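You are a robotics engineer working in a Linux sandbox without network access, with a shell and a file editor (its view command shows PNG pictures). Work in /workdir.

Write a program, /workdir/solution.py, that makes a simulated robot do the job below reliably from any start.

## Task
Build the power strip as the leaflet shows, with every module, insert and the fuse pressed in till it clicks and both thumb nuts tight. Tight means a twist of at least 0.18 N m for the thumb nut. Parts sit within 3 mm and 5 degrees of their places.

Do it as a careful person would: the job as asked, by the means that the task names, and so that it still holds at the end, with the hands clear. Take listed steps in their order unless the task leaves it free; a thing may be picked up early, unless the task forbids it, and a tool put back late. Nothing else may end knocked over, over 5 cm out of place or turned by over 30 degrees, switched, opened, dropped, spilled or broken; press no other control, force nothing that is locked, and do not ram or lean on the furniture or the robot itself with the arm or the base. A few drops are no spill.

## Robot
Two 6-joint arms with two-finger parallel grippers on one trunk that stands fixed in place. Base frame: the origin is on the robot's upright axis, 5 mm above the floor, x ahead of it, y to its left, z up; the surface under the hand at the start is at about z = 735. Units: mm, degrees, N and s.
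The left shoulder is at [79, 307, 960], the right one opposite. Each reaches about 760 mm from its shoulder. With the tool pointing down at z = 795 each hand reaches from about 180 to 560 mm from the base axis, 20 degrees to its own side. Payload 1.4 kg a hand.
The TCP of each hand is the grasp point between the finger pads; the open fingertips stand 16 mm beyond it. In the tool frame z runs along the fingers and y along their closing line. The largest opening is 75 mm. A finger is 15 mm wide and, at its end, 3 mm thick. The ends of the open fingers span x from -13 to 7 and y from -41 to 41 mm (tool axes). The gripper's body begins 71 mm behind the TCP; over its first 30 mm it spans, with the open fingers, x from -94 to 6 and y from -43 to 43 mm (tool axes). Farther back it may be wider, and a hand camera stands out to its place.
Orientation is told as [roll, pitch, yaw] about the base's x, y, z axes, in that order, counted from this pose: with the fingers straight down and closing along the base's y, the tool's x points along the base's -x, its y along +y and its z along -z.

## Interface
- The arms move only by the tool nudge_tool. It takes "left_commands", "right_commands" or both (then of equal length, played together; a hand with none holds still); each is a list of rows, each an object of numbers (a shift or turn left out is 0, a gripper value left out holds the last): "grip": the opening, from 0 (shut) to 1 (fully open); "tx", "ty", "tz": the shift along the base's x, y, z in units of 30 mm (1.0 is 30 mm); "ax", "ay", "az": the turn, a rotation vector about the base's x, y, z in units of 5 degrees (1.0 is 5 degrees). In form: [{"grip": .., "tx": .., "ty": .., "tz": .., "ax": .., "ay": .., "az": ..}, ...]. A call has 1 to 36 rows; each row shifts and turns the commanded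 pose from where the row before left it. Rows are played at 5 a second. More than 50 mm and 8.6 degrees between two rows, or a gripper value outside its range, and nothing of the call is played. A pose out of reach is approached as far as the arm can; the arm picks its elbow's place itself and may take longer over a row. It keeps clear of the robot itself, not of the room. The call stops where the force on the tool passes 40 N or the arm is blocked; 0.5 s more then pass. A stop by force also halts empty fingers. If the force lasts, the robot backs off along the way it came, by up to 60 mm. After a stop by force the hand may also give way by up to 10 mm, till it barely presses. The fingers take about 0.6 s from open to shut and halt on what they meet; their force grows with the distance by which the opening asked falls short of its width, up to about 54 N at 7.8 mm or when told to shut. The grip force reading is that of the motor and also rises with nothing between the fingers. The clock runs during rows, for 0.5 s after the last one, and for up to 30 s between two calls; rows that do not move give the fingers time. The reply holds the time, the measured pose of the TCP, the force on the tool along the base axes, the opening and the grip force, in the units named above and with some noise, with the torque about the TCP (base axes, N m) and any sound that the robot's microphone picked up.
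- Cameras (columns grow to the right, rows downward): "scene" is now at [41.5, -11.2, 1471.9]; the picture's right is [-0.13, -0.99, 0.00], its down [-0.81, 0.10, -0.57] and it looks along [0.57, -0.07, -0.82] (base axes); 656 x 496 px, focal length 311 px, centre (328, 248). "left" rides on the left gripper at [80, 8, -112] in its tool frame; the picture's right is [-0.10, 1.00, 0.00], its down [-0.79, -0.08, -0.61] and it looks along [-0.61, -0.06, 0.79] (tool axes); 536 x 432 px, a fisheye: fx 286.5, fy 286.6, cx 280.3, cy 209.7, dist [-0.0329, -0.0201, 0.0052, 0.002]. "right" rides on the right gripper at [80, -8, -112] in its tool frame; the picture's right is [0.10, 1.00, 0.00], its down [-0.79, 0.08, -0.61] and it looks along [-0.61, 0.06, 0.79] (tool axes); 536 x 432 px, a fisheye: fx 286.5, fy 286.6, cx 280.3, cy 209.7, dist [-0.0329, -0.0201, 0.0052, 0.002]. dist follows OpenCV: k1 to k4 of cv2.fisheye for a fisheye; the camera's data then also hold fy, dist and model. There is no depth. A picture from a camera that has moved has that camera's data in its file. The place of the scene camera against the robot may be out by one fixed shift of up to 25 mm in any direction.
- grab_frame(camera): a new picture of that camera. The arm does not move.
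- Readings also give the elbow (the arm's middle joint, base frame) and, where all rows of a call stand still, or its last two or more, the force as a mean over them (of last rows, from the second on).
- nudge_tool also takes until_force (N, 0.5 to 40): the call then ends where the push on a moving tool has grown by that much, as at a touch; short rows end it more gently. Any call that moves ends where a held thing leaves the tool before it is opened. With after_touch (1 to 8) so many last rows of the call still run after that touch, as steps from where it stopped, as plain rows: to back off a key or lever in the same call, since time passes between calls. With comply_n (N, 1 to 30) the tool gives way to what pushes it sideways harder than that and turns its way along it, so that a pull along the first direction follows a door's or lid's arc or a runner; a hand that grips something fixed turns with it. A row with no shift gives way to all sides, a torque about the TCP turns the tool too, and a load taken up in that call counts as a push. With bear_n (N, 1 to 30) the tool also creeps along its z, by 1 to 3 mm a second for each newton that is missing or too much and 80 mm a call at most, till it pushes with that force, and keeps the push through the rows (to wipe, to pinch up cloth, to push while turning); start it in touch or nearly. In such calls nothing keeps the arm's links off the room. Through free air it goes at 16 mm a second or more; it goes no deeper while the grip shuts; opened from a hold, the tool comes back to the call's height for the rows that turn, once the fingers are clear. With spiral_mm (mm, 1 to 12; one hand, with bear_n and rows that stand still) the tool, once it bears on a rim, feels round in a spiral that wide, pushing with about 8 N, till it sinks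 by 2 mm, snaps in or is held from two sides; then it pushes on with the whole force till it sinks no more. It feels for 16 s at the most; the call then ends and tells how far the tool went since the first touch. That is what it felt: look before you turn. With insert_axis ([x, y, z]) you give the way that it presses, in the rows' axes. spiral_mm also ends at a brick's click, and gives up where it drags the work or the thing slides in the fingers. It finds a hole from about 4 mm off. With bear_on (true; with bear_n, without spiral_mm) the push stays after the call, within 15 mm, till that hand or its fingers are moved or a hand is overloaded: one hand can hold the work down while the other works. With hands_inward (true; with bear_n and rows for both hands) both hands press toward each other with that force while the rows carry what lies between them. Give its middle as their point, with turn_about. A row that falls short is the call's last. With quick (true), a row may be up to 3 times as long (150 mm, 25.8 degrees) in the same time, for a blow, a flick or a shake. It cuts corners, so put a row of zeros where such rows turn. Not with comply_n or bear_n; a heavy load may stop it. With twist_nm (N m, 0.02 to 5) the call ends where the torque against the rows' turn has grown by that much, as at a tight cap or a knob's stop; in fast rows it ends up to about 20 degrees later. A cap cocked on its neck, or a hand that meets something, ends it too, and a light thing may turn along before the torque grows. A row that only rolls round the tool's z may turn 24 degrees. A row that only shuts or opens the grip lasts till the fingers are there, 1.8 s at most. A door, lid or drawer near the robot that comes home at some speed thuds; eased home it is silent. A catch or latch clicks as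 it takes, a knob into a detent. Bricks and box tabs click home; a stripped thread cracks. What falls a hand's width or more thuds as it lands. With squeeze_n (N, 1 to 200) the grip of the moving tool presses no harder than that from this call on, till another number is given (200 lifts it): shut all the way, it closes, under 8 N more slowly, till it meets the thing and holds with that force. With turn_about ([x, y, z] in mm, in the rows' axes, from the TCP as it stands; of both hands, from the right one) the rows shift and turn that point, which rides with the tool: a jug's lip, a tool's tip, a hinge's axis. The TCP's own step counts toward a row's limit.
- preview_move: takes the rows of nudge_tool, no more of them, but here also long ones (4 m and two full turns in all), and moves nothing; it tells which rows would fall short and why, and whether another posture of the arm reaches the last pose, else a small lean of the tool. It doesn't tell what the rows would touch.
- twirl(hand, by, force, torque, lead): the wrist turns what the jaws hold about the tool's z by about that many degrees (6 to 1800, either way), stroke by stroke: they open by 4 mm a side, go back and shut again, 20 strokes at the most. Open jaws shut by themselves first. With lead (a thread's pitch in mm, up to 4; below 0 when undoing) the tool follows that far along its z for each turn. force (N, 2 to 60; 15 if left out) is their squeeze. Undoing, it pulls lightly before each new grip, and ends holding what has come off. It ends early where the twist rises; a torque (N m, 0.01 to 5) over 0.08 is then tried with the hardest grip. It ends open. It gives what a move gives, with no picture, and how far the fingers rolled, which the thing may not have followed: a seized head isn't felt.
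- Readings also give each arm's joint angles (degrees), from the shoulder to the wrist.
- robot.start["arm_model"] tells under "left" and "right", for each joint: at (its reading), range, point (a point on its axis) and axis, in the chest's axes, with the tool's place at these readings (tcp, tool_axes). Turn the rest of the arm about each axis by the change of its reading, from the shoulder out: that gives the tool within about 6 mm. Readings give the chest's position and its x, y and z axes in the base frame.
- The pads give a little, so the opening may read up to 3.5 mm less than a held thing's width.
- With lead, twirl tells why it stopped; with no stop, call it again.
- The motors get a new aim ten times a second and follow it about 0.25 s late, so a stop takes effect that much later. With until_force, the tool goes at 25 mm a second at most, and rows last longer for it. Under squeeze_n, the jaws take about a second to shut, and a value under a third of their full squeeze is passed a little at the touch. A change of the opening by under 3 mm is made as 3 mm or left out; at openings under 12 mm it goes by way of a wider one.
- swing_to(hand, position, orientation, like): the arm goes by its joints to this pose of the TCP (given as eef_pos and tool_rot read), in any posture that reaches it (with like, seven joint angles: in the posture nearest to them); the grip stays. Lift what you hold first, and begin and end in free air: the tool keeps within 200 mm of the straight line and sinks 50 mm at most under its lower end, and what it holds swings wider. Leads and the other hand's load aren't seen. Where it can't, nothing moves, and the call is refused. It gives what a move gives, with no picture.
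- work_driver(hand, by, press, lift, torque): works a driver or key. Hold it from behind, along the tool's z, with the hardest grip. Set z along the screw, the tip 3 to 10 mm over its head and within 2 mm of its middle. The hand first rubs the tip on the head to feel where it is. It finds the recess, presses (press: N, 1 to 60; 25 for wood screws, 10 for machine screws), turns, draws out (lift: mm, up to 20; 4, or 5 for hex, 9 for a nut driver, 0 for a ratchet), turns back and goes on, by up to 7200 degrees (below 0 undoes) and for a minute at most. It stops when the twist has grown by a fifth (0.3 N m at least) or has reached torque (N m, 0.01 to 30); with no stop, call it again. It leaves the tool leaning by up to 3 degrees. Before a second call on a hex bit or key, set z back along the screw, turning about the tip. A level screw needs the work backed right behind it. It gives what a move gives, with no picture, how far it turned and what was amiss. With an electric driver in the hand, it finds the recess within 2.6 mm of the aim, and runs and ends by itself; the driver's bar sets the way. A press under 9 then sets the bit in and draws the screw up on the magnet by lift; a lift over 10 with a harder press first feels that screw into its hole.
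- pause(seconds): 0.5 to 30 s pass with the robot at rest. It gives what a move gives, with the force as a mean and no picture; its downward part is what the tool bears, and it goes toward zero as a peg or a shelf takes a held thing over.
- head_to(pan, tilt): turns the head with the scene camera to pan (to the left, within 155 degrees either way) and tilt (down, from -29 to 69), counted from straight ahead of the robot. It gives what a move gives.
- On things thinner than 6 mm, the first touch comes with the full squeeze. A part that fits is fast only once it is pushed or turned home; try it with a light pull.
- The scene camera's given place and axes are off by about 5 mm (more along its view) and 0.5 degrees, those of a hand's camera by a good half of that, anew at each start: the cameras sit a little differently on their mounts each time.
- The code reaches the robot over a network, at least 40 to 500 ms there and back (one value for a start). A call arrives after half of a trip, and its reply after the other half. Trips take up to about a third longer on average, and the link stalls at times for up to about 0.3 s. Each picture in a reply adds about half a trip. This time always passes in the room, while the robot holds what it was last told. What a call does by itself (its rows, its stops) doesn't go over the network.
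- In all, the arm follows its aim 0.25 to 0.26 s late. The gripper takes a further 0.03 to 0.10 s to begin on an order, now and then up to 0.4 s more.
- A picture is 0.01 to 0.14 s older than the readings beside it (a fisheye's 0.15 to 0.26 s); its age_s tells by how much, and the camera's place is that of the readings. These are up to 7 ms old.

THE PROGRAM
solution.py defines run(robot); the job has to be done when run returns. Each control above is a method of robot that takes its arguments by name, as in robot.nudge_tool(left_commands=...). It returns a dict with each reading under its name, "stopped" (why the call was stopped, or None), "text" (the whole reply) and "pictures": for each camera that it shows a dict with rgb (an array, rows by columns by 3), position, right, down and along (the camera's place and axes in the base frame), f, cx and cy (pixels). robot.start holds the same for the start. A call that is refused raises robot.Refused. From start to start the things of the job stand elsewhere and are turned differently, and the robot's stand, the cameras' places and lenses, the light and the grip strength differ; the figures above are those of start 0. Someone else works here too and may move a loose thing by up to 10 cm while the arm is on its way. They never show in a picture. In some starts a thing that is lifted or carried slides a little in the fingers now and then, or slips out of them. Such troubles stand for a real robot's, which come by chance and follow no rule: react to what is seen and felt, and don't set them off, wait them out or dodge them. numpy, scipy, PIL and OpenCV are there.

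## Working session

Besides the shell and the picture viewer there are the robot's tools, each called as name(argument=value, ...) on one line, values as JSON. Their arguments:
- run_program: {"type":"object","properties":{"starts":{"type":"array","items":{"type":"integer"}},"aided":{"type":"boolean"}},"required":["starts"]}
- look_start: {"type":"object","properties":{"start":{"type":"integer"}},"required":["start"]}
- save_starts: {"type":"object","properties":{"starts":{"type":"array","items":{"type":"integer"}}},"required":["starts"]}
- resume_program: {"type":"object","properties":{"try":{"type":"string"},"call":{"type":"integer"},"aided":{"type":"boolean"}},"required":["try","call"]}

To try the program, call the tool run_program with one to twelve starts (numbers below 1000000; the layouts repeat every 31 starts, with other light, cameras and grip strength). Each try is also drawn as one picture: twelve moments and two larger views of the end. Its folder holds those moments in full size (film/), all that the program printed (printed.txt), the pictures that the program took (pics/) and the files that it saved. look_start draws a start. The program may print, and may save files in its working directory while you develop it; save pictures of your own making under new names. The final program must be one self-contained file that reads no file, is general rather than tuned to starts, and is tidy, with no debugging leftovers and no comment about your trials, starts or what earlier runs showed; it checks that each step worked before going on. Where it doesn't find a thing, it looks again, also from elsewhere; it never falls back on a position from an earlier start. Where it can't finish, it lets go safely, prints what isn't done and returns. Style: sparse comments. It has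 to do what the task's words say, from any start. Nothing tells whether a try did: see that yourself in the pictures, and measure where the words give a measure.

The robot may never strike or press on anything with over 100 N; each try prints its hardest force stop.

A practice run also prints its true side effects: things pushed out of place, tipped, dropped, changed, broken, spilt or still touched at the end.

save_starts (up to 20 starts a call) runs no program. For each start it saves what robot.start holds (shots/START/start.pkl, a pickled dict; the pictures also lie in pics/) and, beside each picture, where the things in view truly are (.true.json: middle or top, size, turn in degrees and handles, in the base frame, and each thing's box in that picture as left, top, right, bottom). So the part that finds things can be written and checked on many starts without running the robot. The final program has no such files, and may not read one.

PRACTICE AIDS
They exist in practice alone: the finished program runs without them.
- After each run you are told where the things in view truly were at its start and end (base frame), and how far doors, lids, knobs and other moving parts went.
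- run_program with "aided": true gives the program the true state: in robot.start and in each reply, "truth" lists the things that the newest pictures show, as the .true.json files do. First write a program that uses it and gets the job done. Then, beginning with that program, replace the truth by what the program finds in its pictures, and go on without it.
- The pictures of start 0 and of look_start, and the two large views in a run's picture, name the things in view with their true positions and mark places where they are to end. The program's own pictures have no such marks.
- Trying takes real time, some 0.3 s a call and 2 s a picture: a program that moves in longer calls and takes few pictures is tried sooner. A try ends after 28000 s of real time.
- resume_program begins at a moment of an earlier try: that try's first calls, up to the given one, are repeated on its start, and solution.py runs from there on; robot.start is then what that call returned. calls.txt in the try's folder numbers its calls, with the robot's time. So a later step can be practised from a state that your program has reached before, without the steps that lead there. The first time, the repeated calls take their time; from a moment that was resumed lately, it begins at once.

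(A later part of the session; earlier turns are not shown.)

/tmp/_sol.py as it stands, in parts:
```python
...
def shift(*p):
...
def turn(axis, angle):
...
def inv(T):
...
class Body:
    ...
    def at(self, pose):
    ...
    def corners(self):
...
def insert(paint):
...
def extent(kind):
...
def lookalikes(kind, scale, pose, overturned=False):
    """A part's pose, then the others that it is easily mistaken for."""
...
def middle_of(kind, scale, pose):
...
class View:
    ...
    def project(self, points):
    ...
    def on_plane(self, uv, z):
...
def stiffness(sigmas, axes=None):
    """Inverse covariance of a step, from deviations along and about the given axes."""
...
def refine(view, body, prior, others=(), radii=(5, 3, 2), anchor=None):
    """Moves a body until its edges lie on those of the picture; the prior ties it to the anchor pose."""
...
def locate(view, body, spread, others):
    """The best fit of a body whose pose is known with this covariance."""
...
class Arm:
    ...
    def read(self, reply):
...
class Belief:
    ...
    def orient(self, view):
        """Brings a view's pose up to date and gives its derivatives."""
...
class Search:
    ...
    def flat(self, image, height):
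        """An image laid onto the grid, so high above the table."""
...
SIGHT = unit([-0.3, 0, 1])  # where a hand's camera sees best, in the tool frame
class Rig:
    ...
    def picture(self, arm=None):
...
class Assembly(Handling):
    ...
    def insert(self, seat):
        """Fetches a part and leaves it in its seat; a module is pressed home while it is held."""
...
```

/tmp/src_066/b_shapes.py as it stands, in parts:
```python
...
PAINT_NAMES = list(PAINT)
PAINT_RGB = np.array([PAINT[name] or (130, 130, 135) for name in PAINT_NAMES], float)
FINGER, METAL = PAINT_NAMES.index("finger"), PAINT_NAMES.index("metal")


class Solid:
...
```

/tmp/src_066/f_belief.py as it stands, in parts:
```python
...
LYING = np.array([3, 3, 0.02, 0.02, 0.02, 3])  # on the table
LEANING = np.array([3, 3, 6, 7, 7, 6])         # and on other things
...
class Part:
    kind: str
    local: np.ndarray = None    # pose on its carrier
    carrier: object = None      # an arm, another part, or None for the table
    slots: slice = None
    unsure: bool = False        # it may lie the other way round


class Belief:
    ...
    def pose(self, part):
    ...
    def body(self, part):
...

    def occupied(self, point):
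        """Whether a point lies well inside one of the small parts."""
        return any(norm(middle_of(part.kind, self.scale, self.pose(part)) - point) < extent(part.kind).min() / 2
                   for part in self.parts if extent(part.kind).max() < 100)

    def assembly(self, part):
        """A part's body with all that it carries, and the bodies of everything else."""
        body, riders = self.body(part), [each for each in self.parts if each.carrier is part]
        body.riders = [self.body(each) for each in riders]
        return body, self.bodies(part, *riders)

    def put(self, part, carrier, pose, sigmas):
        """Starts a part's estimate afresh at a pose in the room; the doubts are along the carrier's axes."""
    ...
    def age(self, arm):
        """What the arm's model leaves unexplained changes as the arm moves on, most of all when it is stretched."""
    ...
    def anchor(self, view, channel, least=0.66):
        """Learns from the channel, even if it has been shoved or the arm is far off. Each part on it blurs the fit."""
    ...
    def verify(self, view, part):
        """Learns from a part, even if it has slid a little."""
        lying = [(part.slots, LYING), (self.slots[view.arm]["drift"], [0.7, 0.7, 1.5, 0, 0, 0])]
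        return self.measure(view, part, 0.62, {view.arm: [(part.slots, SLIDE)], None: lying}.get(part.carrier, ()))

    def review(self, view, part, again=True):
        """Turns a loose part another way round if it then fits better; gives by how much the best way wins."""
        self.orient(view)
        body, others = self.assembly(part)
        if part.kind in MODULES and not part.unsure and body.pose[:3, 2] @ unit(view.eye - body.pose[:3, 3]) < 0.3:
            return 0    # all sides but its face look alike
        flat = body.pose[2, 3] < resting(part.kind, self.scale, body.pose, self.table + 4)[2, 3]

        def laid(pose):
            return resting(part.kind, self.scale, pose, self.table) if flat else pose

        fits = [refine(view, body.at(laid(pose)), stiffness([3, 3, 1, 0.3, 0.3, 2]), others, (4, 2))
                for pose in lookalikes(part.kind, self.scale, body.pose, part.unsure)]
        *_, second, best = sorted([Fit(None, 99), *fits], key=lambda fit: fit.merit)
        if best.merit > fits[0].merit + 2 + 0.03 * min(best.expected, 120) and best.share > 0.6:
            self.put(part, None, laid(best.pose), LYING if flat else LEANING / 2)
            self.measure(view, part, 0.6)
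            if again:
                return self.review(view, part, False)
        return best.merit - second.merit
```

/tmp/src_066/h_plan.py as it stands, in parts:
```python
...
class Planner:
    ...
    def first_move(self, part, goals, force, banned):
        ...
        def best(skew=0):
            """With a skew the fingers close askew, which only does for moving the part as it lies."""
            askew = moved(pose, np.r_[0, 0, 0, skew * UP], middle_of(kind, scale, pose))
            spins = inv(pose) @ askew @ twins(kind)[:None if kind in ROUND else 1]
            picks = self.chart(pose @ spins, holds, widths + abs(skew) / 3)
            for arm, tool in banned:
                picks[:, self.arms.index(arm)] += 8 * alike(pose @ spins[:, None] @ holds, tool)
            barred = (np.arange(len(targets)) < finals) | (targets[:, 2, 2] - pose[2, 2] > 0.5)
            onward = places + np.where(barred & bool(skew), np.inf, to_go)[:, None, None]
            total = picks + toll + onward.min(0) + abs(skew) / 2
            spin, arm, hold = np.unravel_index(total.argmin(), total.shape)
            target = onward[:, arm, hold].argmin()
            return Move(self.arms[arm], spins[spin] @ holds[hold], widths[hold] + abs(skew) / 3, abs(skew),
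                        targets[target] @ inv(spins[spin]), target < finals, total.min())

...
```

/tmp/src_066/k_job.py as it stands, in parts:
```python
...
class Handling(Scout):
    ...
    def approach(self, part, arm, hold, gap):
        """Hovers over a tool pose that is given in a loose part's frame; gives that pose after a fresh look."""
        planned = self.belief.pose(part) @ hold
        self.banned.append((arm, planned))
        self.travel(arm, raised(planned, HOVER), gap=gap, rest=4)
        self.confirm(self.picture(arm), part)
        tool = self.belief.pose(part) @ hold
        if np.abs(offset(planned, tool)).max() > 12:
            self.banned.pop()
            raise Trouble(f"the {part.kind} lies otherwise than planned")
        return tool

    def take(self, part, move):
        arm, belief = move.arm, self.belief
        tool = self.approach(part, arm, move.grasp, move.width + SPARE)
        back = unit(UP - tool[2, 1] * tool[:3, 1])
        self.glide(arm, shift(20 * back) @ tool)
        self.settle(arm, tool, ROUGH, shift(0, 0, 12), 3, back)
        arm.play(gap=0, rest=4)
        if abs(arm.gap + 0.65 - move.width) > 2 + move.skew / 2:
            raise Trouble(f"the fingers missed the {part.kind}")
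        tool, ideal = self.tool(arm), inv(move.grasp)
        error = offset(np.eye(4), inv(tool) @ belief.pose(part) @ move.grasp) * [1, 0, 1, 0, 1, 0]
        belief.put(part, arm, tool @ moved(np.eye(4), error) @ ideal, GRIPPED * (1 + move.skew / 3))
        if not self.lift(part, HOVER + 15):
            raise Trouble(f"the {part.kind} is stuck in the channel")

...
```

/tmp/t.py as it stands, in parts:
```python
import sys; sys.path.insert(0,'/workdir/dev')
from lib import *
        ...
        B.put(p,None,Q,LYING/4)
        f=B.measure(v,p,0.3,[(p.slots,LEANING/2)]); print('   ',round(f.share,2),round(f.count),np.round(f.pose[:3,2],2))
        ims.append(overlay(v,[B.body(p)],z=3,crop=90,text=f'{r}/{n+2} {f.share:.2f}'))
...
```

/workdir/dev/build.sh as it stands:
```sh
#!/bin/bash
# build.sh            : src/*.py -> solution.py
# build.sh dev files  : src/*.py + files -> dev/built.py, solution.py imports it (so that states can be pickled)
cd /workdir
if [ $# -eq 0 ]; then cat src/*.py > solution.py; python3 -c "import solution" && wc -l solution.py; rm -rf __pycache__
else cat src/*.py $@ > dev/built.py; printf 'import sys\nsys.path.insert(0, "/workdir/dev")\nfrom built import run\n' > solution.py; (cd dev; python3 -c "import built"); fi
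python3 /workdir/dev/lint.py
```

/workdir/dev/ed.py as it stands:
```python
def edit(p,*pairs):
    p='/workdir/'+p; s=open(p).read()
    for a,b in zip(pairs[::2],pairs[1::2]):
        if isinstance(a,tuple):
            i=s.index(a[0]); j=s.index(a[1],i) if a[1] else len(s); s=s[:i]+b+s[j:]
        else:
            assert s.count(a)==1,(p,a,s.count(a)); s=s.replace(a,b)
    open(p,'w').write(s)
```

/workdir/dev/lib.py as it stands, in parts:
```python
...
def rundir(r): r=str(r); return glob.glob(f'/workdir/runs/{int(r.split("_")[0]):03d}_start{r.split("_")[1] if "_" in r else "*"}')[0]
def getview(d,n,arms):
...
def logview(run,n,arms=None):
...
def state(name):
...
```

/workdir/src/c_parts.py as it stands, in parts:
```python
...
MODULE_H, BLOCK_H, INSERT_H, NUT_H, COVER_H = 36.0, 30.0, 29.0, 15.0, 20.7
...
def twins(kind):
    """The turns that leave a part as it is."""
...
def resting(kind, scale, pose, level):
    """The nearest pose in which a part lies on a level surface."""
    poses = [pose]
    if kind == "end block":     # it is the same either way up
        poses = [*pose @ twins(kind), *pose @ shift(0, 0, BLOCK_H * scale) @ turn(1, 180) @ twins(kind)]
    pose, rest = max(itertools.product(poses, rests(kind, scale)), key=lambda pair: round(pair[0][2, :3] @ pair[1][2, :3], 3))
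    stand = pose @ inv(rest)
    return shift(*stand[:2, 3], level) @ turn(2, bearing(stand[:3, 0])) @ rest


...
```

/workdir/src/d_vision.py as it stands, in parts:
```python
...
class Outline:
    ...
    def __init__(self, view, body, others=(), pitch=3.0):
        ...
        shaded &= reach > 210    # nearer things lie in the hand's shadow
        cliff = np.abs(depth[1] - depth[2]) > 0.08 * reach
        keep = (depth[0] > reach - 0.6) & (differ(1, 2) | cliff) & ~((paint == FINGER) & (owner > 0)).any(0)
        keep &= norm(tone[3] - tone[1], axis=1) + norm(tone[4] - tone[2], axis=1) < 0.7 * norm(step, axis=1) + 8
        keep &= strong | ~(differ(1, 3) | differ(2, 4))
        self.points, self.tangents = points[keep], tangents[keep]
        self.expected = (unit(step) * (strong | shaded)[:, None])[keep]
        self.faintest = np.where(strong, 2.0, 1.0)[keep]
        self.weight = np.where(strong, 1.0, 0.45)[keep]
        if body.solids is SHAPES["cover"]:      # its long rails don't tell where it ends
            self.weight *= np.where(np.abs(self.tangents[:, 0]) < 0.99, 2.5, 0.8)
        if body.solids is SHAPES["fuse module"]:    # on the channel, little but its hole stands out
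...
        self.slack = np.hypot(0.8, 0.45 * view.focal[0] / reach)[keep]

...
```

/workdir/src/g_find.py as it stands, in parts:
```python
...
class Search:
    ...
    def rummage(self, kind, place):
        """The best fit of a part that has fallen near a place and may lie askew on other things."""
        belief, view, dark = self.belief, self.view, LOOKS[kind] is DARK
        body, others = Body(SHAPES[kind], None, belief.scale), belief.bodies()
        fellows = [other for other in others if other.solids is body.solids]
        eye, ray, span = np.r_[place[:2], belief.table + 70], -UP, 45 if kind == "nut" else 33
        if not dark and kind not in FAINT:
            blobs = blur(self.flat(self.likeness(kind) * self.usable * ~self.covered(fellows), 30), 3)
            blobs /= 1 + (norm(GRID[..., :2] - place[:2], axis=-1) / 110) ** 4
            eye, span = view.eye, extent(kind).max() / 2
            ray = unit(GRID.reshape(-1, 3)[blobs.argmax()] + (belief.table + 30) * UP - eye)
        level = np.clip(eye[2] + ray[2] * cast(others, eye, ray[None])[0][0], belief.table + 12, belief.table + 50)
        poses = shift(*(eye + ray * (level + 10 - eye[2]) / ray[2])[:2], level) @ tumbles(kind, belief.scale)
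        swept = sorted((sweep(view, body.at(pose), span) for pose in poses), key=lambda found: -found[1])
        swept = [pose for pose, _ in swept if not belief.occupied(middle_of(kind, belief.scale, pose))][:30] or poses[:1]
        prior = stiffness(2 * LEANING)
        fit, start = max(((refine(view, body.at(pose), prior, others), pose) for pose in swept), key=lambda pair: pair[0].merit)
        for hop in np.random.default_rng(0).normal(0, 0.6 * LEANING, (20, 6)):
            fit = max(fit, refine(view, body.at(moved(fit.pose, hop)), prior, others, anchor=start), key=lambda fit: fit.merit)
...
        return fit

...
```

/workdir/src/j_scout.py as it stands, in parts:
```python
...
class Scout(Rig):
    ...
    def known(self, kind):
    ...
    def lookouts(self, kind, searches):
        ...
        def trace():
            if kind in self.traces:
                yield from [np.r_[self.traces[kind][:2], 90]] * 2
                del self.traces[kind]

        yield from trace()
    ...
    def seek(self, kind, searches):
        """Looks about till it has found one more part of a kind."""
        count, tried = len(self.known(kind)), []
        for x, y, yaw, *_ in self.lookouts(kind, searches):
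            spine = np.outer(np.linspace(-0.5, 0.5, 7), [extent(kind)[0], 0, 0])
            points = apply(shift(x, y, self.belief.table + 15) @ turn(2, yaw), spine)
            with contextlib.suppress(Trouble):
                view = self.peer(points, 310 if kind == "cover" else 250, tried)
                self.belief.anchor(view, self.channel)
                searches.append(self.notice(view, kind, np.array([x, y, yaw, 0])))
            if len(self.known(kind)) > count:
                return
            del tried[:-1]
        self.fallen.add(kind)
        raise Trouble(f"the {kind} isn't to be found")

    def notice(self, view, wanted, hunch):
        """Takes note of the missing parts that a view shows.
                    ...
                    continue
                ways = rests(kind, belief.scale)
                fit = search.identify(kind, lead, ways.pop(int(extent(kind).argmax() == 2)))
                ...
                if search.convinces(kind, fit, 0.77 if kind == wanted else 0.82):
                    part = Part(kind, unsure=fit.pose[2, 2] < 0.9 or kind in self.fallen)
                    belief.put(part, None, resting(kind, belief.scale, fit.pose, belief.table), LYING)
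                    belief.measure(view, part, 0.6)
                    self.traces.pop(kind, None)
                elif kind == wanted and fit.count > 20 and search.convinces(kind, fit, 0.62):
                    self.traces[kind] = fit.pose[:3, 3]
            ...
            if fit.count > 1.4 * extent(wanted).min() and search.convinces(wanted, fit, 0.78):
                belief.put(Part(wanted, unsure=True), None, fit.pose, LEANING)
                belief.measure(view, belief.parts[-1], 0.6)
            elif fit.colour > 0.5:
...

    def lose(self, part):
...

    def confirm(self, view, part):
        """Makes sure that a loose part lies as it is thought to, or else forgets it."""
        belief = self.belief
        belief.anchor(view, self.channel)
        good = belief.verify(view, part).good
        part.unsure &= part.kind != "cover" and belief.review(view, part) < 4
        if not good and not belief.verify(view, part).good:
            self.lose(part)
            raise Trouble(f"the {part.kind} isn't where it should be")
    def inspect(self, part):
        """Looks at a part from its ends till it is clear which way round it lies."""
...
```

View /tmp/a.png

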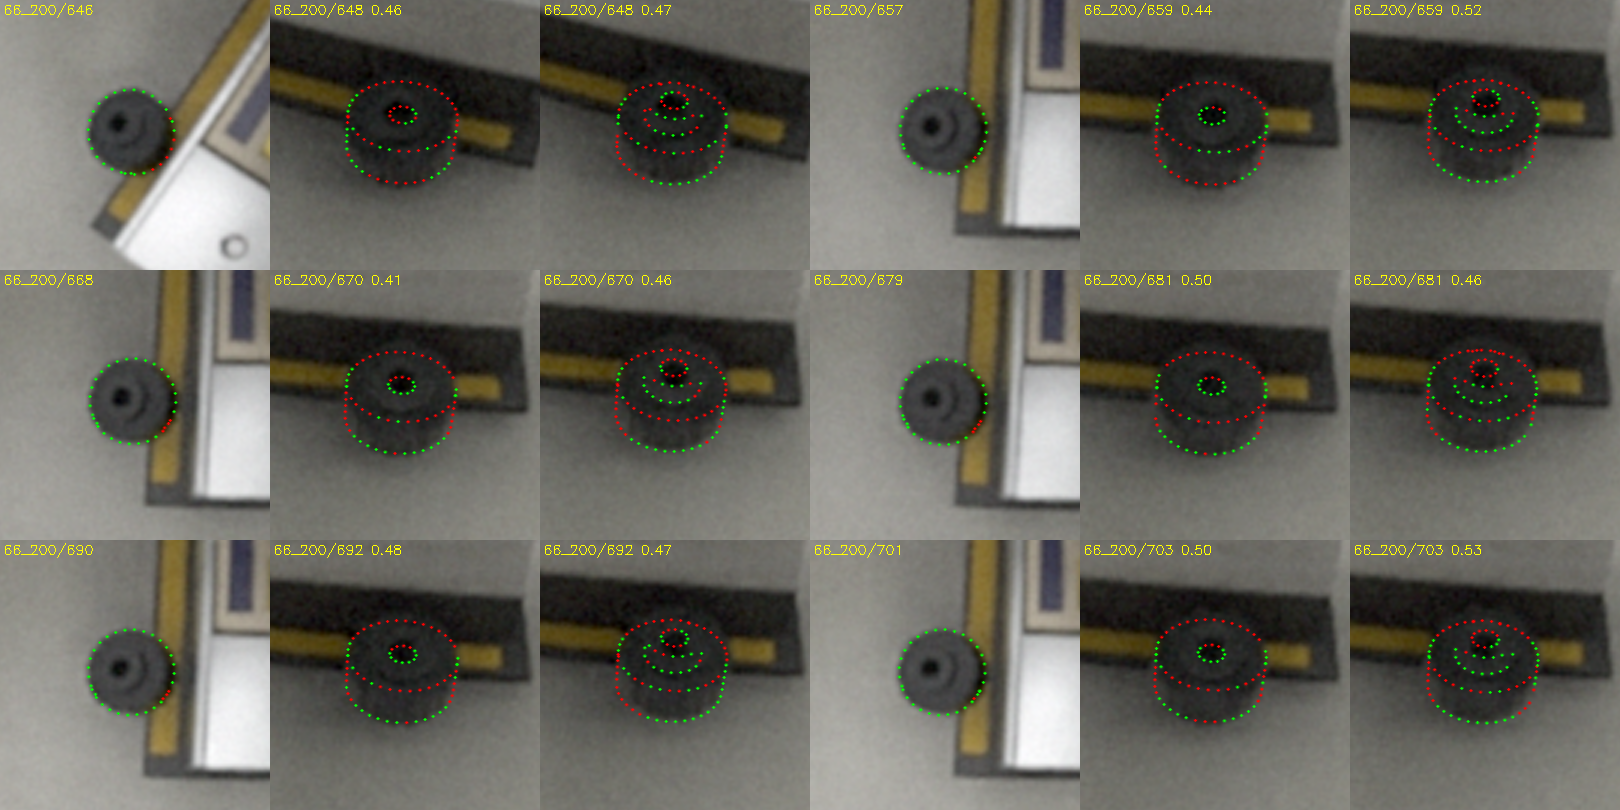

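```bash
cd /workdir && export OMP_NUM_THREADS=1 && sed -n 4,14p src/b_shapes.py; python3 - <<'E'
import sys; sys.path.insert(0,'/workdir/dev')
from ed import edit
edit('src/d_vision.py','''        self.weight = np.where(strong, 1.0, 0.45)[keep]
''','''        murky = (paint[1:3] == SOOTY[:, None, None]).any(1).all(0)
        self.weight = np.where(murky, 0.3, np.where(strong, 1.0, 0.45))[keep]
''')
edit('src/b_shapes.py','''PAINT_NAMES.index("metal")
''','''PAINT_NAMES.index("metal")
SOOTY = np.array([PAINT_NAMES.index("black"), PAINT_NAMES.index("dark")])     # often not to be told apart
''')
E
sed -i 's/f=B.measure(v,p,0.3,/f=B.measure(v,p,0.62,/' /tmp/t.py; python3 /tmp/t.py; (python3 dev/dk.py 0 0 > /tmp/o0 & python3 dev/dk.py 1 0 > /tmp/o1; wait); sort /tmp/o0 /tmp/o1
```

```text
PAINT = {
    "table": (130, 130, 130), "black": (36, 36, 38), "hole": (14, 14, 14), "dark": (48, 48, 50),
    "copper": (150, 90, 45), "stripe": (135, 115, 25), "white": (150, 150, 152), "red": (140, 35, 35),
    "grey": (112, 116, 124), "beige": (145, 130, 105), "label": (45, 40, 80), "green": (35, 85, 50),
    "blue": (35, 70, 135), "yellow": (155, 120, 20), "orange": (160, 72, 15), "cream": (145, 142, 128),
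    "slot": (25, 35, 60), "finger": (40, 40, 40), "metal": None,
}
PAINT_NAMES = list(PAINT)
PAINT_RGB = np.array([PAINT[name] or (130, 130, 135) for name in PAINT_NAMES], float)
FINGER, METAL = PAINT_NAMES.index("finger"), PAINT_NAMES.index("metal")

646 nut None [-0.  0.  1.]
    0.78 33 [-0.25  0.05  0.97]
    0.77 42 [ 0.31  0.   -0.95]
657 nut None [-0.  0.  1.]
    0.67 29 [-0.16 -0.14  0.98]
    0.69 35 [ 0.31  0.02 -0.95]
668 nut None [ 0. -0.  1.]
    0.62 26 [-0.17 -0.13  0.98]
    0.67 35 [ 0.3   0.04 -0.95]
679 nut None [0. 0. 1.]
    0.69 29 [-0.11 -0.08  0.99]
    0.76 39 [ 0.33  0.01 -0.94]
690 nut None [0. 0. 1.]
    0.67 30 [-0.08 -0.12  0.99]
    0.74 38 [ 0.33 -0.03 -0.94]
701 nut None [0. 0. 1.]
    0.57 24 [-0. -0.  1.]
    0.7 36 [ 0.31  0.02 -0.95]
66_198 100 False share 0.67 n 91 col 0.50 [-113.   -4.   27.] [0.19 0.4  0.9 ] 6s
66_198 109 False share 0.56 n 99 col 0.50 [-114.   -3.   36.] [-0.02 -0.58  0.81] 6s
66_198 145 False share 0.57 n 78 col 0.50 [-76.  -4.  26.] [0.14 0.16 0.98] 6s
66_198 147 False share 0.58 n 104 col 0.50 [-85.  -9.  30.] [-0.1  -0.62  0.78] 6s
66_198 159 False share 0.49 n 95 col 0.50 [-58.  35.  27.] [-0.18 -0.08  0.98] 6s
66_198 98 False share 0.54 n 92 col 0.50 [-114.   -4.   34.] [-0.07 -0.58  0.81] 6s
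66_203 136 True share 0.89 n 140 col 0.50 [-130.   -1.   35.] [0.21 0.16 0.97] 7s
66_203 138 True share 0.91 n 170 col 0.50 [-130.    3.   35.] [0.08 0.13 0.99] 7s
66_203 140 True share 0.91 n 176 col 0.50 [-131.    4.   38.] [-0.09  0.05  0.99] 7s
66_203 180 False share 0.75 n 148 col 0.50 [-129.   37.   31.] [0.26 0.2  0.94] 7s
66_203 189 True share 0.89 n 138 col 0.50 [-129.   -2.   35.] [0.15 0.26 0.95] 7s
66_203 191 True share 0.92 n 167 col 0.50 [-132.    3.   35.] [0.04 0.14 0.99] 7s
66_205 100 True share 0.84 n 105 col 0.50 [-130.  -11.   26.] [ 0.18 -0.    0.98] 6s
66_205 102 True share 0.84 n 154 col 0.50 [-128.   -8.   34.] [0.19 0.   0.98] 7s
66_205 111 True share 0.85 n 120 col 0.50 [-125.  -11.   28.] [0.15 0.24 0.96] 7s
66_205 113 True share 0.94 n 174 col 0.50 [-130.  -13.   35.] [ 0.21 -0.    0.98] 7s
66_205 125 True share 0.84 n 138 col 0.50 [-125.  -12.   31.] [0.17 0.25 0.95] 7s
66_205 147 True share 0.85 n 133 col 0.50 [-124.  -13.   30.] [0.18 0.27 0.95] 6s
```

```bash
cd /workdir && export OMP_NUM_THREADS=1 && python3 - <<'E'
import sys; sys.path.insert(0,'/workdir/dev')
from ed import edit
edit('src/c_parts.py','''    poses = [pose]
    if kind == "end block":     # it is the same either way up
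        poses = [*pose @ twins(kind), *pose @ shift(0, 0, BLOCK_H * scale) @ turn(1, 180) @ twins(kind)]
''','''    poses = list(pose @ twins(kind))
    if kind == "end block":     # it is the same either way up
        poses += list(poses @ shift(0, 0, BLOCK_H * scale) @ turn(1, 180))
''')
edit('src/f_belief.py','''    unsure: bool = False        # it may lie the other way round
''','''    unsure: bool = False        # it may lie the other way round
    fallen: bool = False        # it may lean on something
''',
'''        lying = [(part.slots, LYING), (self''','''        lying = [(part.slots, LEANING / 2 if part.fallen else LYING), (self''',
'''        flat = body.pose[2, 3] < resting(part.kind, self.scale, body.pose, self.table + 4)[2, 3]
''','''        flat = self.P[part.slots, part.slots][2, 2] < 2 * LYING[2] ** 2
        prior = stiffness([3, 3, 1, 0.3, 0.3, 2] if flat else LEANING / 2)
''',
'''stiffness([3, 3, 1, 0.3, 0.3, 2]), others, (4, 2))''','''prior, others, (4, 2))''')
edit('src/j_scout.py','''                del self.traces[kind]
''','''                self.traces.pop(kind, None)
''',
'''np.array([x, y, yaw, 0])))
''','''np.array([x, y, yaw, 0])))
                for part in self.known(kind)[count:] if kind in self.fallen else ():
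                    self.inspect(part)
''',
'''                    part = Part(kind, unsure=fit.pose[2, 2] < 0.9 or kind in self.fallen)
''','''                    part = Part(kind, unsure=fit.pose[2, 2] < 0.9 or kind in self.fallen, fallen=kind in self.fallen)
''',
'''Part(wanted, unsure=True)''','''Part(wanted, unsure=True, fallen=True)''',
'''    def confirm(self, view, part):
        """Makes sure that a loose part lies as it is thought to, or else forgets it."""
        belief = self.belief
        belief.anchor(view, self.channel)
        good = belief.verify(view, part).good
        part.unsure &= part.kind != "cover" and belief.review(view, part) < 4
        if not good and not belief.verify(view, part).good:
''','''    def confirm(self, view, part):
        """Makes sure that a loose part lies as it is thought to, or else forgets it; unless the view hides it."""
        belief = self.belief
        belief.anchor(view, self.channel)
        fit = belief.verify(view, part)
        part.unsure &= part.kind != "cover" and belief.review(view, part) < 4
        if fit.expected and not fit.good and not belief.verify(view, part).good:
''')
edit('src/k_job.py','''        if abs(arm.gap + 0.65 - move.width) > 2 + move.skew / 2:
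            raise''','''        if abs(arm.gap + 0.65 - move.width - 1.5 * part.fallen) > 2 + move.skew / 2 + 1.5 * part.fallen:
            if arm.gap < 4:
                self.lose(part)
            raise''')
E
cat > /tmp/t.py <<'E'
import sys; sys.path.insert(0,'/workdir/dev')
from lib import *
for n in (646,657,668,679,690,701):
    r='66_200'; job=state(f'{r}/703'); B=job.belief; v,D=getview(rundir(r),n,job.arms); B.age(v.arm); B.anchor(v,job.channel); t=logview(r,646)[1][0].pose[:3,3]
    job.notice(v,'nut',np.r_[t[:2],90,0]); p=B.parts[-1]
    v,D=getview(rundir(r),n+2,job.arms); B.age(v.arm)
    try: job.confirm(v,p); print(n,p.unsure,np.round(B.pose(p)[:3,2],2))
    except Trouble as e: print(n,e)
r='66_201'
for n in (380,382,392,400):
    job=state(f'{r}/366'); B=job.belief; job.lose([p for p in job.known('white module') if not p.carrier][0]); print(job.fallen)
    v,D=getview(rundir(r),n,job.arms); B.age(v.arm); B.anchor(v,job.channel); k=len(B.parts)
    job.notice(v,'white module',np.r_[v.on_plane(v.project(v.eye+v.pose[:3,:3]@inv(B.mounts[v.arm])[:3,:3]@SIGHT*200),B.table+15)[:2],90,0]); print(n,[(p.kind,B.pose(p)[:3,2:].T) for p in B.parts[k:]])
E
python3 /tmp/t.py
```

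```text
646 False [ 0.3  -0.05 -0.95]
657 the nut isn't where it should be
668 the nut isn't where it should be
679 the nut isn't where it should be
690 the nut isn't where it should be
701 the nut isn't where it should be
{'red module', 'white module'}
380 []
{'red module', 'white module'}
382 []
{'red module', 'white module'}
392 [('white module', array([[  0.06,  -1.  ,  -0.  ],
       [535.24, -60.39, 759.95]]))]
{'red module', 'white module'}
400 []
```

```bash
cd /workdir && export OMP_NUM_THREADS=1 && python3 - <<'E'
import sys; sys.path.insert(0,'/workdir/dev')
from ed import edit
edit('src/f_belief.py',
'''        lying = [(part.slots, LEANING / 2 if part.fallen else LYING), (self''','''        lying = [(part.slots, LYING), (self''',
'''if flat else LEANING / 2)

        def''','''if flat else LEANING)

        def''',
'''prior, others, (4, 2))''','''prior, others, (4, 2) if flat else (4, 3, 2))''')
edit('src/j_scout.py','''        part.unsure &= part.kind != "cover"''','''        if part.fallen and not fit.good:
            belief.put(part, None, belief.pose(part), LEANING)
        part.unsure &= part.kind != "cover"''')
E
python3 /tmp/t.py | head -6
```

```text
646 False [-0.05  0.04  1.  ]
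657 the nut isn't where it should be
668 the nut isn't where it should be
679 False [-0.02 -0.03  1.  ]
690 False [-0.04 -0.03  1.  ]
701 the nut isn't where it should be
```

```bash
cd /workdir && export OMP_NUM_THREADS=1 && python3 - <<'E'
import sys; sys.path.insert(0,'/workdir/dev')
from ed import edit
s=open('src/f_belief.py').read()
a=s.index('        flat = self.P[part.slots'); b=s.index('        *_, second, best')
s=s[:a]+'''        flat, poses = self.flat(part), lookalikes(part.kind, self.scale, body.pose, part.unsure)

        def laid(pose):
            return resting(part.kind, self.scale, pose, self.table) if flat else pose

        fits = [refine(view, body.at(laid(pose)), stiffness([3, 3, 1, 0.3, 0.3, 2]), others, (4, 2)) if flat
                else locate(view, body.at(pose), np.diag(LEANING ** 2), others) for pose in poses]
'''+s[b:]
open('src/f_belief.py','w').write(s)
edit('src/f_belief.py','''    def assembly(self, part):''','''    def flat(self, part):
        """Whether a part is taken to lie on the table alone."""
        return self.P[part.slots, part.slots][2, 2] < 2 * LYING[2] ** 2

    def assembly(self, part):''')
edit('src/h_plan.py','''            """With a skew the fingers close askew, which only does for moving the part as it lies."""
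''','''            """With a skew the fingers close askew. That, like any hold on a leaning part, only does for moving it as it lies."""
            rough = bool(skew) or part.fallen and not self.belief.flat(part)
''','''barred & bool(skew)''','''barred & rough''')
edit('src/k_job.py','''        self.confirm(self.picture(arm), part)

    def fetch''','''        part.unsure = part.fallen
        self.confirm(self.picture(arm), part)

    def fetch''')
E
python3 /tmp/t.py | head -6
```

```text
646 False [-0.05  0.04  1.  ]
657 the nut isn't where it should be
668 the nut isn't where it should be
679 False [-0.02 -0.03  1.  ]
690 False [-0.04 -0.03  1.  ]
701 the nut isn't where it should be
```

```bash
cd /workdir && export OMP_NUM_THREADS=1 && cat > /tmp/t2.py <<'E'
import sys; sys.path.insert(0,'/workdir/dev')
from lib import *
for n in (646,657,668,679,690,701):
    r='66_200'; job=state(f'{r}/703'); B=job.belief; v,D=getview(rundir(r),n,job.arms); B.age(v.arm); B.anchor(v,job.channel); t=logview(r,646)[1][0].pose[:3,3]
    job.notice(v,'nut',np.r_[t[:2],90,0]); p=B.parts[-1]
    v,D=getview(rundir(r),n+2,job.arms); B.age(v.arm); B.anchor(v,job.channel); B.orient(v); body,others=B.assembly(p)
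    for sp in (LEANING,2*LEANING,[3,3,3,14,14,6]):
        print(n,[(round(f.share,2),round(f.merit),np.round(f.pose[:3,2],2).tolist()) for f in (locate(v,body.at(Q),np.diag(np.square(sp)),others) for Q in lookalikes('nut',B.scale,body.pose,True))])
E
python3 /tmp/t2.py | sed 's/np.float64//g'
```

```text
646 [((0.74), 25, [-0.05, 0.04, 1.0]), ((0.57), 15, [0.04, 0.0, -1.0])]
646 [((0.79), 27, [-0.26, 0.06, 0.96]), ((0.77), 33, [0.31, 0.01, -0.95])]
646 [((0.77), 26, [-0.22, 0.04, 0.98]), ((0.77), 33, [0.31, 0.0, -0.95])]
657 [((0.63), 15, [-0.01, -0.01, 1.0]), ((0.58), 15, [0.05, 0.02, -1.0])]
657 [((0.67), 19, [-0.16, -0.12, 0.98]), ((0.69), 24, [0.31, 0.02, -0.95])]
657 [((0.66), 18, [-0.13, -0.09, 0.99]), ((0.71), 27, [0.31, 0.02, -0.95])]
668 [((0.57), 11, [-0.01, -0.01, 1.0]), ((0.47), 6, [0.04, 0.05, -1.0])]
668 [((0.62), 15, [-0.17, -0.12, 0.98]), ((0.68), 24, [0.3, 0.04, -0.95])]
668 [((0.63), 16, [-0.15, -0.09, 0.99]), ((0.65), 21, [0.3, 0.04, -0.95])]
679 [((0.68), 20, [-0.02, -0.03, 1.0]), ((0.55), 13, [0.05, 0.05, -1.0])]
679 [((0.7), 20, [-0.1, -0.1, 0.99]), ((0.76), 31, [0.33, 0.0, -0.95])]
679 [((0.7), 21, [-0.09, -0.07, 0.99]), ((0.73), 28, [0.32, 0.01, -0.95])]
690 [((0.65), 18, [-0.04, -0.04, 1.0]), ((0.54), 12, [0.04, 0.04, -1.0])]
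690 [((0.67), 19, [-0.07, -0.12, 0.99]), ((0.75), 30, [0.33, -0.03, -0.94])]
690 [((0.66), 19, [-0.11, -0.09, 0.99]), ((0.73), 28, [0.34, -0.03, -0.94])]
701 [((0.59), 13, [-0.01, -0.01, 1.0]), ((0.57), 15, [0.06, 0.01, -1.0])]
701 [((0.64), 17, [-0.13, -0.13, 0.98]), ((0.7), 25, [0.31, 0.02, -0.95])]
701 [((0.62), 15, [-0.1, -0.09, 0.99]), ((0.71), 27, [0.31, 0.02, -0.95])]
```

```bash
cd /workdir && export OMP_NUM_THREADS=1 && python3 - <<'E'
import sys; sys.path.insert(0,'/workdir/dev')
from ed import edit
edit('src/f_belief.py','np.diag(LEANING ** 2), others)','np.diag(2 * LEANING) ** 2, others)')
E
python3 /tmp/t.py; diff -r /tmp/src_066 src
```

```text
646 False [ 0.32  0.   -0.95]
657 False [ 0.33  0.02 -0.94]
668 False [ 0.31  0.04 -0.95]
679 False [ 0.34  0.   -0.94]
690 False [ 0.34 -0.03 -0.94]
701 False [ 0.32  0.02 -0.95]
{'white module', 'red module'}
380 []
{'white module', 'red module'}
382 []
{'white module', 'red module'}
392 [('white module', array([[  0.06,  -1.  ,  -0.  ],
       [535.24, -60.39, 759.95]]))]
{'white module', 'red module'}
400 []
diff -r /tmp/src_066/b_shapes.py src/b_shapes.py
13a14
> SOOTY = np.array([PAINT_NAMES.index("black"), PAINT_NAMES.index("dark")])     # often not to be told apart
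diff -r /tmp/src_066/c_parts.py src/c_parts.py
47c47
<     "nut": [rod("dark", 24.9, 5, NUT_H, holes=[rod("dark", 6, 5, NUT_H)]), rod("dark", 13, 0, 5)],
---
>     "nut": [rod("dark", 24.9, 5, NUT_H, holes=[rod("dark", 6, 5, NUT_H)]), rod("dark", 13, 0, 5, holes=[rod("hole", 6, 0, 4)])],
79c79
<     poses = [pose]
---
>     poses = list(pose @ twins(kind))
81c81
<         poses = [*pose @ twins(kind), *pose @ shift(0, 0, BLOCK_H * scale) @ turn(1, 180) @ twins(kind)]
---
>         poses += list(poses @ shift(0, 0, BLOCK_H * scale) @ turn(1, 180))
diff -r /tmp/src_066/d_vision.py src/d_vision.py
100c100,101
<         self.weight = np.where(strong, 1.0, 0.45)[keep]
---
>         murky = (paint[1:3] == SOOTY[:, None, None]).any(1).all(0)
>         self.weight = np.where(murky, 0.3, np.where(strong, 1.0, 0.45))[keep]
102a104,105
>         if body.solids is SHAPES["fuse module"]:    # on the channel, little but its hole stands out
>             self.weight *= np.where(norm(self.points - MODULE_H * body.scale * UP, axis=1) < 8, 5, 1)
diff -r /tmp/src_066/f_belief.py src/f_belief.py
26a27
>     fallen: bool = False        # it may lean on something
136a138,141
>     def flat(self, part):
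>         """Whether a part is taken to lie on the table alone."""
>         return self.P[part.slots, part.slots][2, 2] < 2 * LYING[2] ** 2
> 
234c239
<         flat = body.pose[2, 3] < resting(part.kind, self.scale, body.pose, self.table + 4)[2, 3]
---
>         flat, poses = self.flat(part), lookalikes(part.kind, self.scale, body.pose, part.unsure)
239,240c244,245
<         fits = [refine(view, body.at(laid(pose)), stiffness([3, 3, 1, 0.3, 0.3, 2]), others, (4, 2))
<                 for pose in lookalikes(part.kind, self.scale, body.pose, part.unsure)]
---
>         fits = [refine(view, body.at(laid(pose)), stiffness([3, 3, 1, 0.3, 0.3, 2]), others, (4, 2)) if flat
>                 else locate(view, body.at(pose), np.diag(2 * LEANING) ** 2, others) for pose in poses]
diff -r /tmp/src_066/g_find.py src/g_find.py
147c147
<         fit.colour = 1 if dark or kind in FAINT else self.colouring(kind, fit.pose, fellows)
---
>         fit.colour = 0.5 if dark or kind in FAINT else self.colouring(kind, fit.pose, fellows)
154c154,155
<         if fit.share < least - gloss or fit.colour < FAINT.get(kind, 0.3):
---
>         overturned = {"fuse": 0.15, "white module": 0.45 * (fit.count > 40)}.get(kind, 0) * (fit.pose[2, 2] < 0.1)
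>         if fit.share < least - gloss or fit.colour < FAINT.get(kind, 0.3) - overturned:
160c161
<         return self.view.shows(self.view.project(corners)).mean() > 0.85
---
>         return self.view.shows(self.view.project(corners)).mean() > 0.85 and not self.belief.occupied(corners.mean(0))
diff -r /tmp/src_066/h_plan.py src/h_plan.py
172c172,173
<             """With a skew the fingers close askew, which only does for moving the part as it lies."""
---
>             """With a skew the fingers close askew. That, like any hold on a leaning part, only does for moving it as it lies."""
>             rough = bool(skew) or part.fallen and not self.belief.flat(part)
179c180
<             onward = places + np.where(barred & bool(skew), np.inf, to_go)[:, None, None]
---
>             onward = places + np.where(barred & rough, np.inf, to_go)[:, None, None]
diff -r /tmp/src_066/j_scout.py src/j_scout.py
116c116
<                 del self.traces[kind]
---
>                 self.traces.pop(kind, None)
132a133,134
>                 for part in self.known(kind)[count:] if kind in self.fallen else ():
>                     self.inspect(part)
155c157
<                     part = Part(kind, unsure=fit.pose[2, 2] < 0.9 or kind in self.fallen)
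---
>                     part = Part(kind, unsure=fit.pose[2, 2] < 0.9 or kind in self.fallen, fallen=kind in self.fallen)
164c166
<                 belief.put(Part(wanted, unsure=True), None, fit.pose, LEANING)
---
>                 belief.put(Part(wanted, unsure=True, fallen=True), None, fit.pose, LEANING)
166c168
<             elif 0.5 < fit.colour < 1:
---
>             elif fit.colour > 0.5:
178c180
<         """Makes sure that a loose part lies as it is thought to, or else forgets it."""
---
>         """Makes sure that a loose part lies as it is thought to, or else forgets it; unless the view hides it."""
181c183,185
<         good = belief.verify(view, part).good
---
>         fit = belief.verify(view, part)
>         if part.fallen and not fit.good:
>             belief.put(part, None, belief.pose(part), LEANING)
183c187
<         if not good and not belief.verify(view, part).good:
---
>         if fit.expected and not fit.good and not belief.verify(view, part).good:
diff -r /tmp/src_066/k_job.py src/k_job.py
44c44,46
<         if abs(arm.gap + 0.65 - move.width) > 2 + move.skew / 2:
---
>         if abs(arm.gap + 0.65 - move.width - 1.5 * part.fallen) > 2 + move.skew / 2 + 1.5 * part.fallen:
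>             if arm.gap < 4:
>                 self.lose(part)
86a89
>         part.unsure = part.fallen
```

```bash
cd /workdir && export OMP_NUM_THREADS=1 && python3 - <<'E'
import sys; sys.path.insert(0,'/workdir/dev')
from ed import edit
edit('src/f_belief.py','''    def occupied(self, point):
        """Whether a point lies well inside one of the small parts."""
        return any(norm(middle_of(part.kind, self.scale, self.pose(part)) - point) < extent(part.kind).min() / 2
                   for part in self.parts if extent(part.kind).max() < 100)
''','''    def occupied(self, kind, pose):
        """Whether a part with this pose would lie just where one of the small parts is."""
        middles = [middle_of(part.kind, self.scale, self.pose(part)) for part in self.parts if extent(part.kind).max() < 100]
        return any(norm(middle - middle_of(kind, self.scale, pose)) < extent(kind).min() / 2 for middle in middles)
''')
edit('src/g_find.py','self.belief.occupied(corners.mean(0))','self.belief.occupied(kind, fit.pose)','belief.occupied(middle_of(kind, belief.scale, pose))','belief.occupied(kind, pose)')
edit('src/j_scout.py','''        fit = belief.verify(view, part)
        if part.fallen and not fit.good:
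''','''        fit = belief.verify(view, part)
        amiss = fit.expected and not fit.good
        if amiss and part.fallen:
''','''        if fit.expected and not fit.good and not belief''','''        if amiss and not belief''')
E
python3 /tmp/t.py | tail -8; (python3 dev/rm.py 0 > /tmp/o0 & python3 dev/rm.py 1 > /tmp/o1; wait); sort /tmp/o0 /tmp/o1 | cut -c1-110
```

```text
380 []
{'white module', 'red module'}
382 []
{'white module', 'red module'}
392 [('white module', array([[  0.06,  -1.  ,  -0.  ],
       [535.24, -60.39, 759.95]]))]
{'white module', 'red module'}
400 []
33 119 white module True share 0.84 n 210 col 0.50 err [5. 1. 0.] tilt 15 11 h 37 from trace 11 8s
33 121 white module True share 0.96 n 173 col 0.50 err [ 5.  0. -2.] tilt 11 11 h 37 from trace 11 8s
33 141 fuse module True share 0.95 n 207 col 0.50 err [ 6.  2. -4.] tilt 40 39 h 30 from trace 22 6s
33 143 fuse module True share 0.91 n 178 col 0.50 err [ 6.  1. -2.] tilt 39 39 h 30 from trace 22 6s
33 168 blue insert False share 0.86 n 52 col 0.25 err [-8.  9.  6.] tilt 121 90 h 15 from trace 45 7s
33 171 blue insert True share 0.83 n 45 col 0.93 err [4. 1. 0.] tilt 81 90 h 15 from trace 45 7s
33 94 data module True share 0.97 n 220 col 0.50 err [ 6.  2. -1.] tilt 30 30 h 38 from trace 18 12s
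33 96 data module True share 0.97 n 210 col 0.50 err [5. 2. 0.] tilt 30 30 h 38 from trace 18 13s
36 115 white module True share 0.96 n 171 col 0.50 err [10. -2. -2.] tilt 23 24 h 32 from trace 5 7s
36 118 white module True share 0.94 n 177 col 0.50 err [10. -2. -1.] tilt 23 24 h 32 from trace 5 7s
36 139 data module True share 0.96 n 107 col 0.50 err [10.  1. -3.] tilt 40 40 h 25 from trace 15 12s
36 142 data module True share 0.95 n 111 col 0.50 err [10.  2. -2.] tilt 39 40 h 25 from trace 15 11s
36 162 nut True share 0.99 n 35 col 0.50 err [11.  0. -1.] tilt 177 0 h 25 from trace 11 2s
36 164 nut True share 0.96 n 37 col 0.50 err [10. -1. -4.] tilt 171 0 h 25 from trace 11 1s
36 91 fuse module True share 0.91 n 110 col 0.50 err [12.  3. -2.] tilt 7 0 h 35 from trace 10 6s
36 93 fuse module False share 0.67 n 97 col 0.50 err [12. -8. -3.] tilt 29 0 h 35 from trace 10 6s
37 117 end block True share 0.96 n 80 col 0.79 err [ 0.  1. -3.] tilt 2 180 h 14 from trace 47 10s
37 119 end block True share 0.88 n 98 col 0.81 err [-1.  0.  3.] tilt 8 180 h 14 from trace 47 11s
37 138 white module True share 0.96 n 110 col 0.50 err [ 0.  1. -1.] tilt 38 38 h 25 from trace 15 7s
37 140 white module True share 0.94 n 98 col 0.50 err [ 1.  0. -3.] tilt 39 38 h 25 from trace 15 7s
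37 162 nut True share 0.96 n 32 col 0.50 err [ 2.  1. -1.] tilt 155 152 h 16 from trace 31 2s
37 164 nut True share 0.94 n 29 col 0.50 err [2. 1. 3.] tilt 154 152 h 16 from trace 31 2s
37 91 charger False share 0.61 n 88 col 0.50 err [ 67. -74.   5.] tilt 35 90 h 22 from trace 96 6s
37 93 charger False share 0.52 n 71 col 0.50 err [ 86. -66.   3.] tilt 29 90 h 22 from trace 96 6s
43 135 white module True share 0.95 n 174 col 0.50 err [ 3. -0. -3.] tilt 12 12 h 39 from trace 7 8s
43 137 white module True share 0.91 n 208 col 0.50 err [ 3.  1. -2.] tilt 13 12 h 39 from trace 7 8s
43 158 data module False share 0.35 n 47 col 0.50 err [ 121. -402.  751.] tilt 13 90 h -715 from trace 394 12s
43 160 data module False share 0.31 n 34 col 0.50 err [ 124. -418.  742.] tilt 18 90 h -715 from trace 394 12s
43 181 nut True share 0.98 n 27 col 0.50 err [ 3.  0. -3.] tilt 159 158 h 29 from trace 35 1s
43 184 nut True share 0.98 n 30 col 0.50 err [ 3.  1. -0.] tilt 156 158 h 29 from trace 35 2s
46 101 data module True share 0.98 n 176 col 0.50 err [ 2. -1. -2.] tilt 14 13 h 36 from trace 5 12s
46 125 fuse module True share 0.86 n 125 col 0.50 err [  2.  -4. -10.] tilt 31 28 h 37 from trace 13 6s
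46 127 fuse module True share 0.87 n 134 col 0.50 err [  1.  -2. -11.] tilt 33 28 h 37 from trace 13 6s
46 147 white module True share 0.87 n 98 col 0.50 err [-1. -3. -2.] tilt 40 40 h 29 from trace 23 7s
46 149 white module True share 0.96 n 105 col 0.50 err [-1. -3. -3.] tilt 39 40 h 29 from trace 23 7s
46 177 fuse False share 0.79 n 40 col 0.80 err [ 4. -1.  1.] tilt 89 81 h 16 from trace 40 4s
46 179 fuse True share 0.84 n 40 col 0.98 err [ 2. -1. -4.] tilt 78 81 h 16 from trace 40 3s
46 98 data module True share 0.98 n 167 col 0.50 err [ 3.  0. -1.] tilt 15 13 h 36 from trace 5 13s
```

```bash
cd /workdir && export OMP_NUM_THREADS=1 && grep -q "^LIMIT" dev/inject.py || echo "LIMIT=4200" >> dev/inject.py; dev/build.sh dev/harness.py dev/inject.py; cat solution.py
```

```text
import sys
sys.path.insert(0, "/workdir/dev")
from built import run
```

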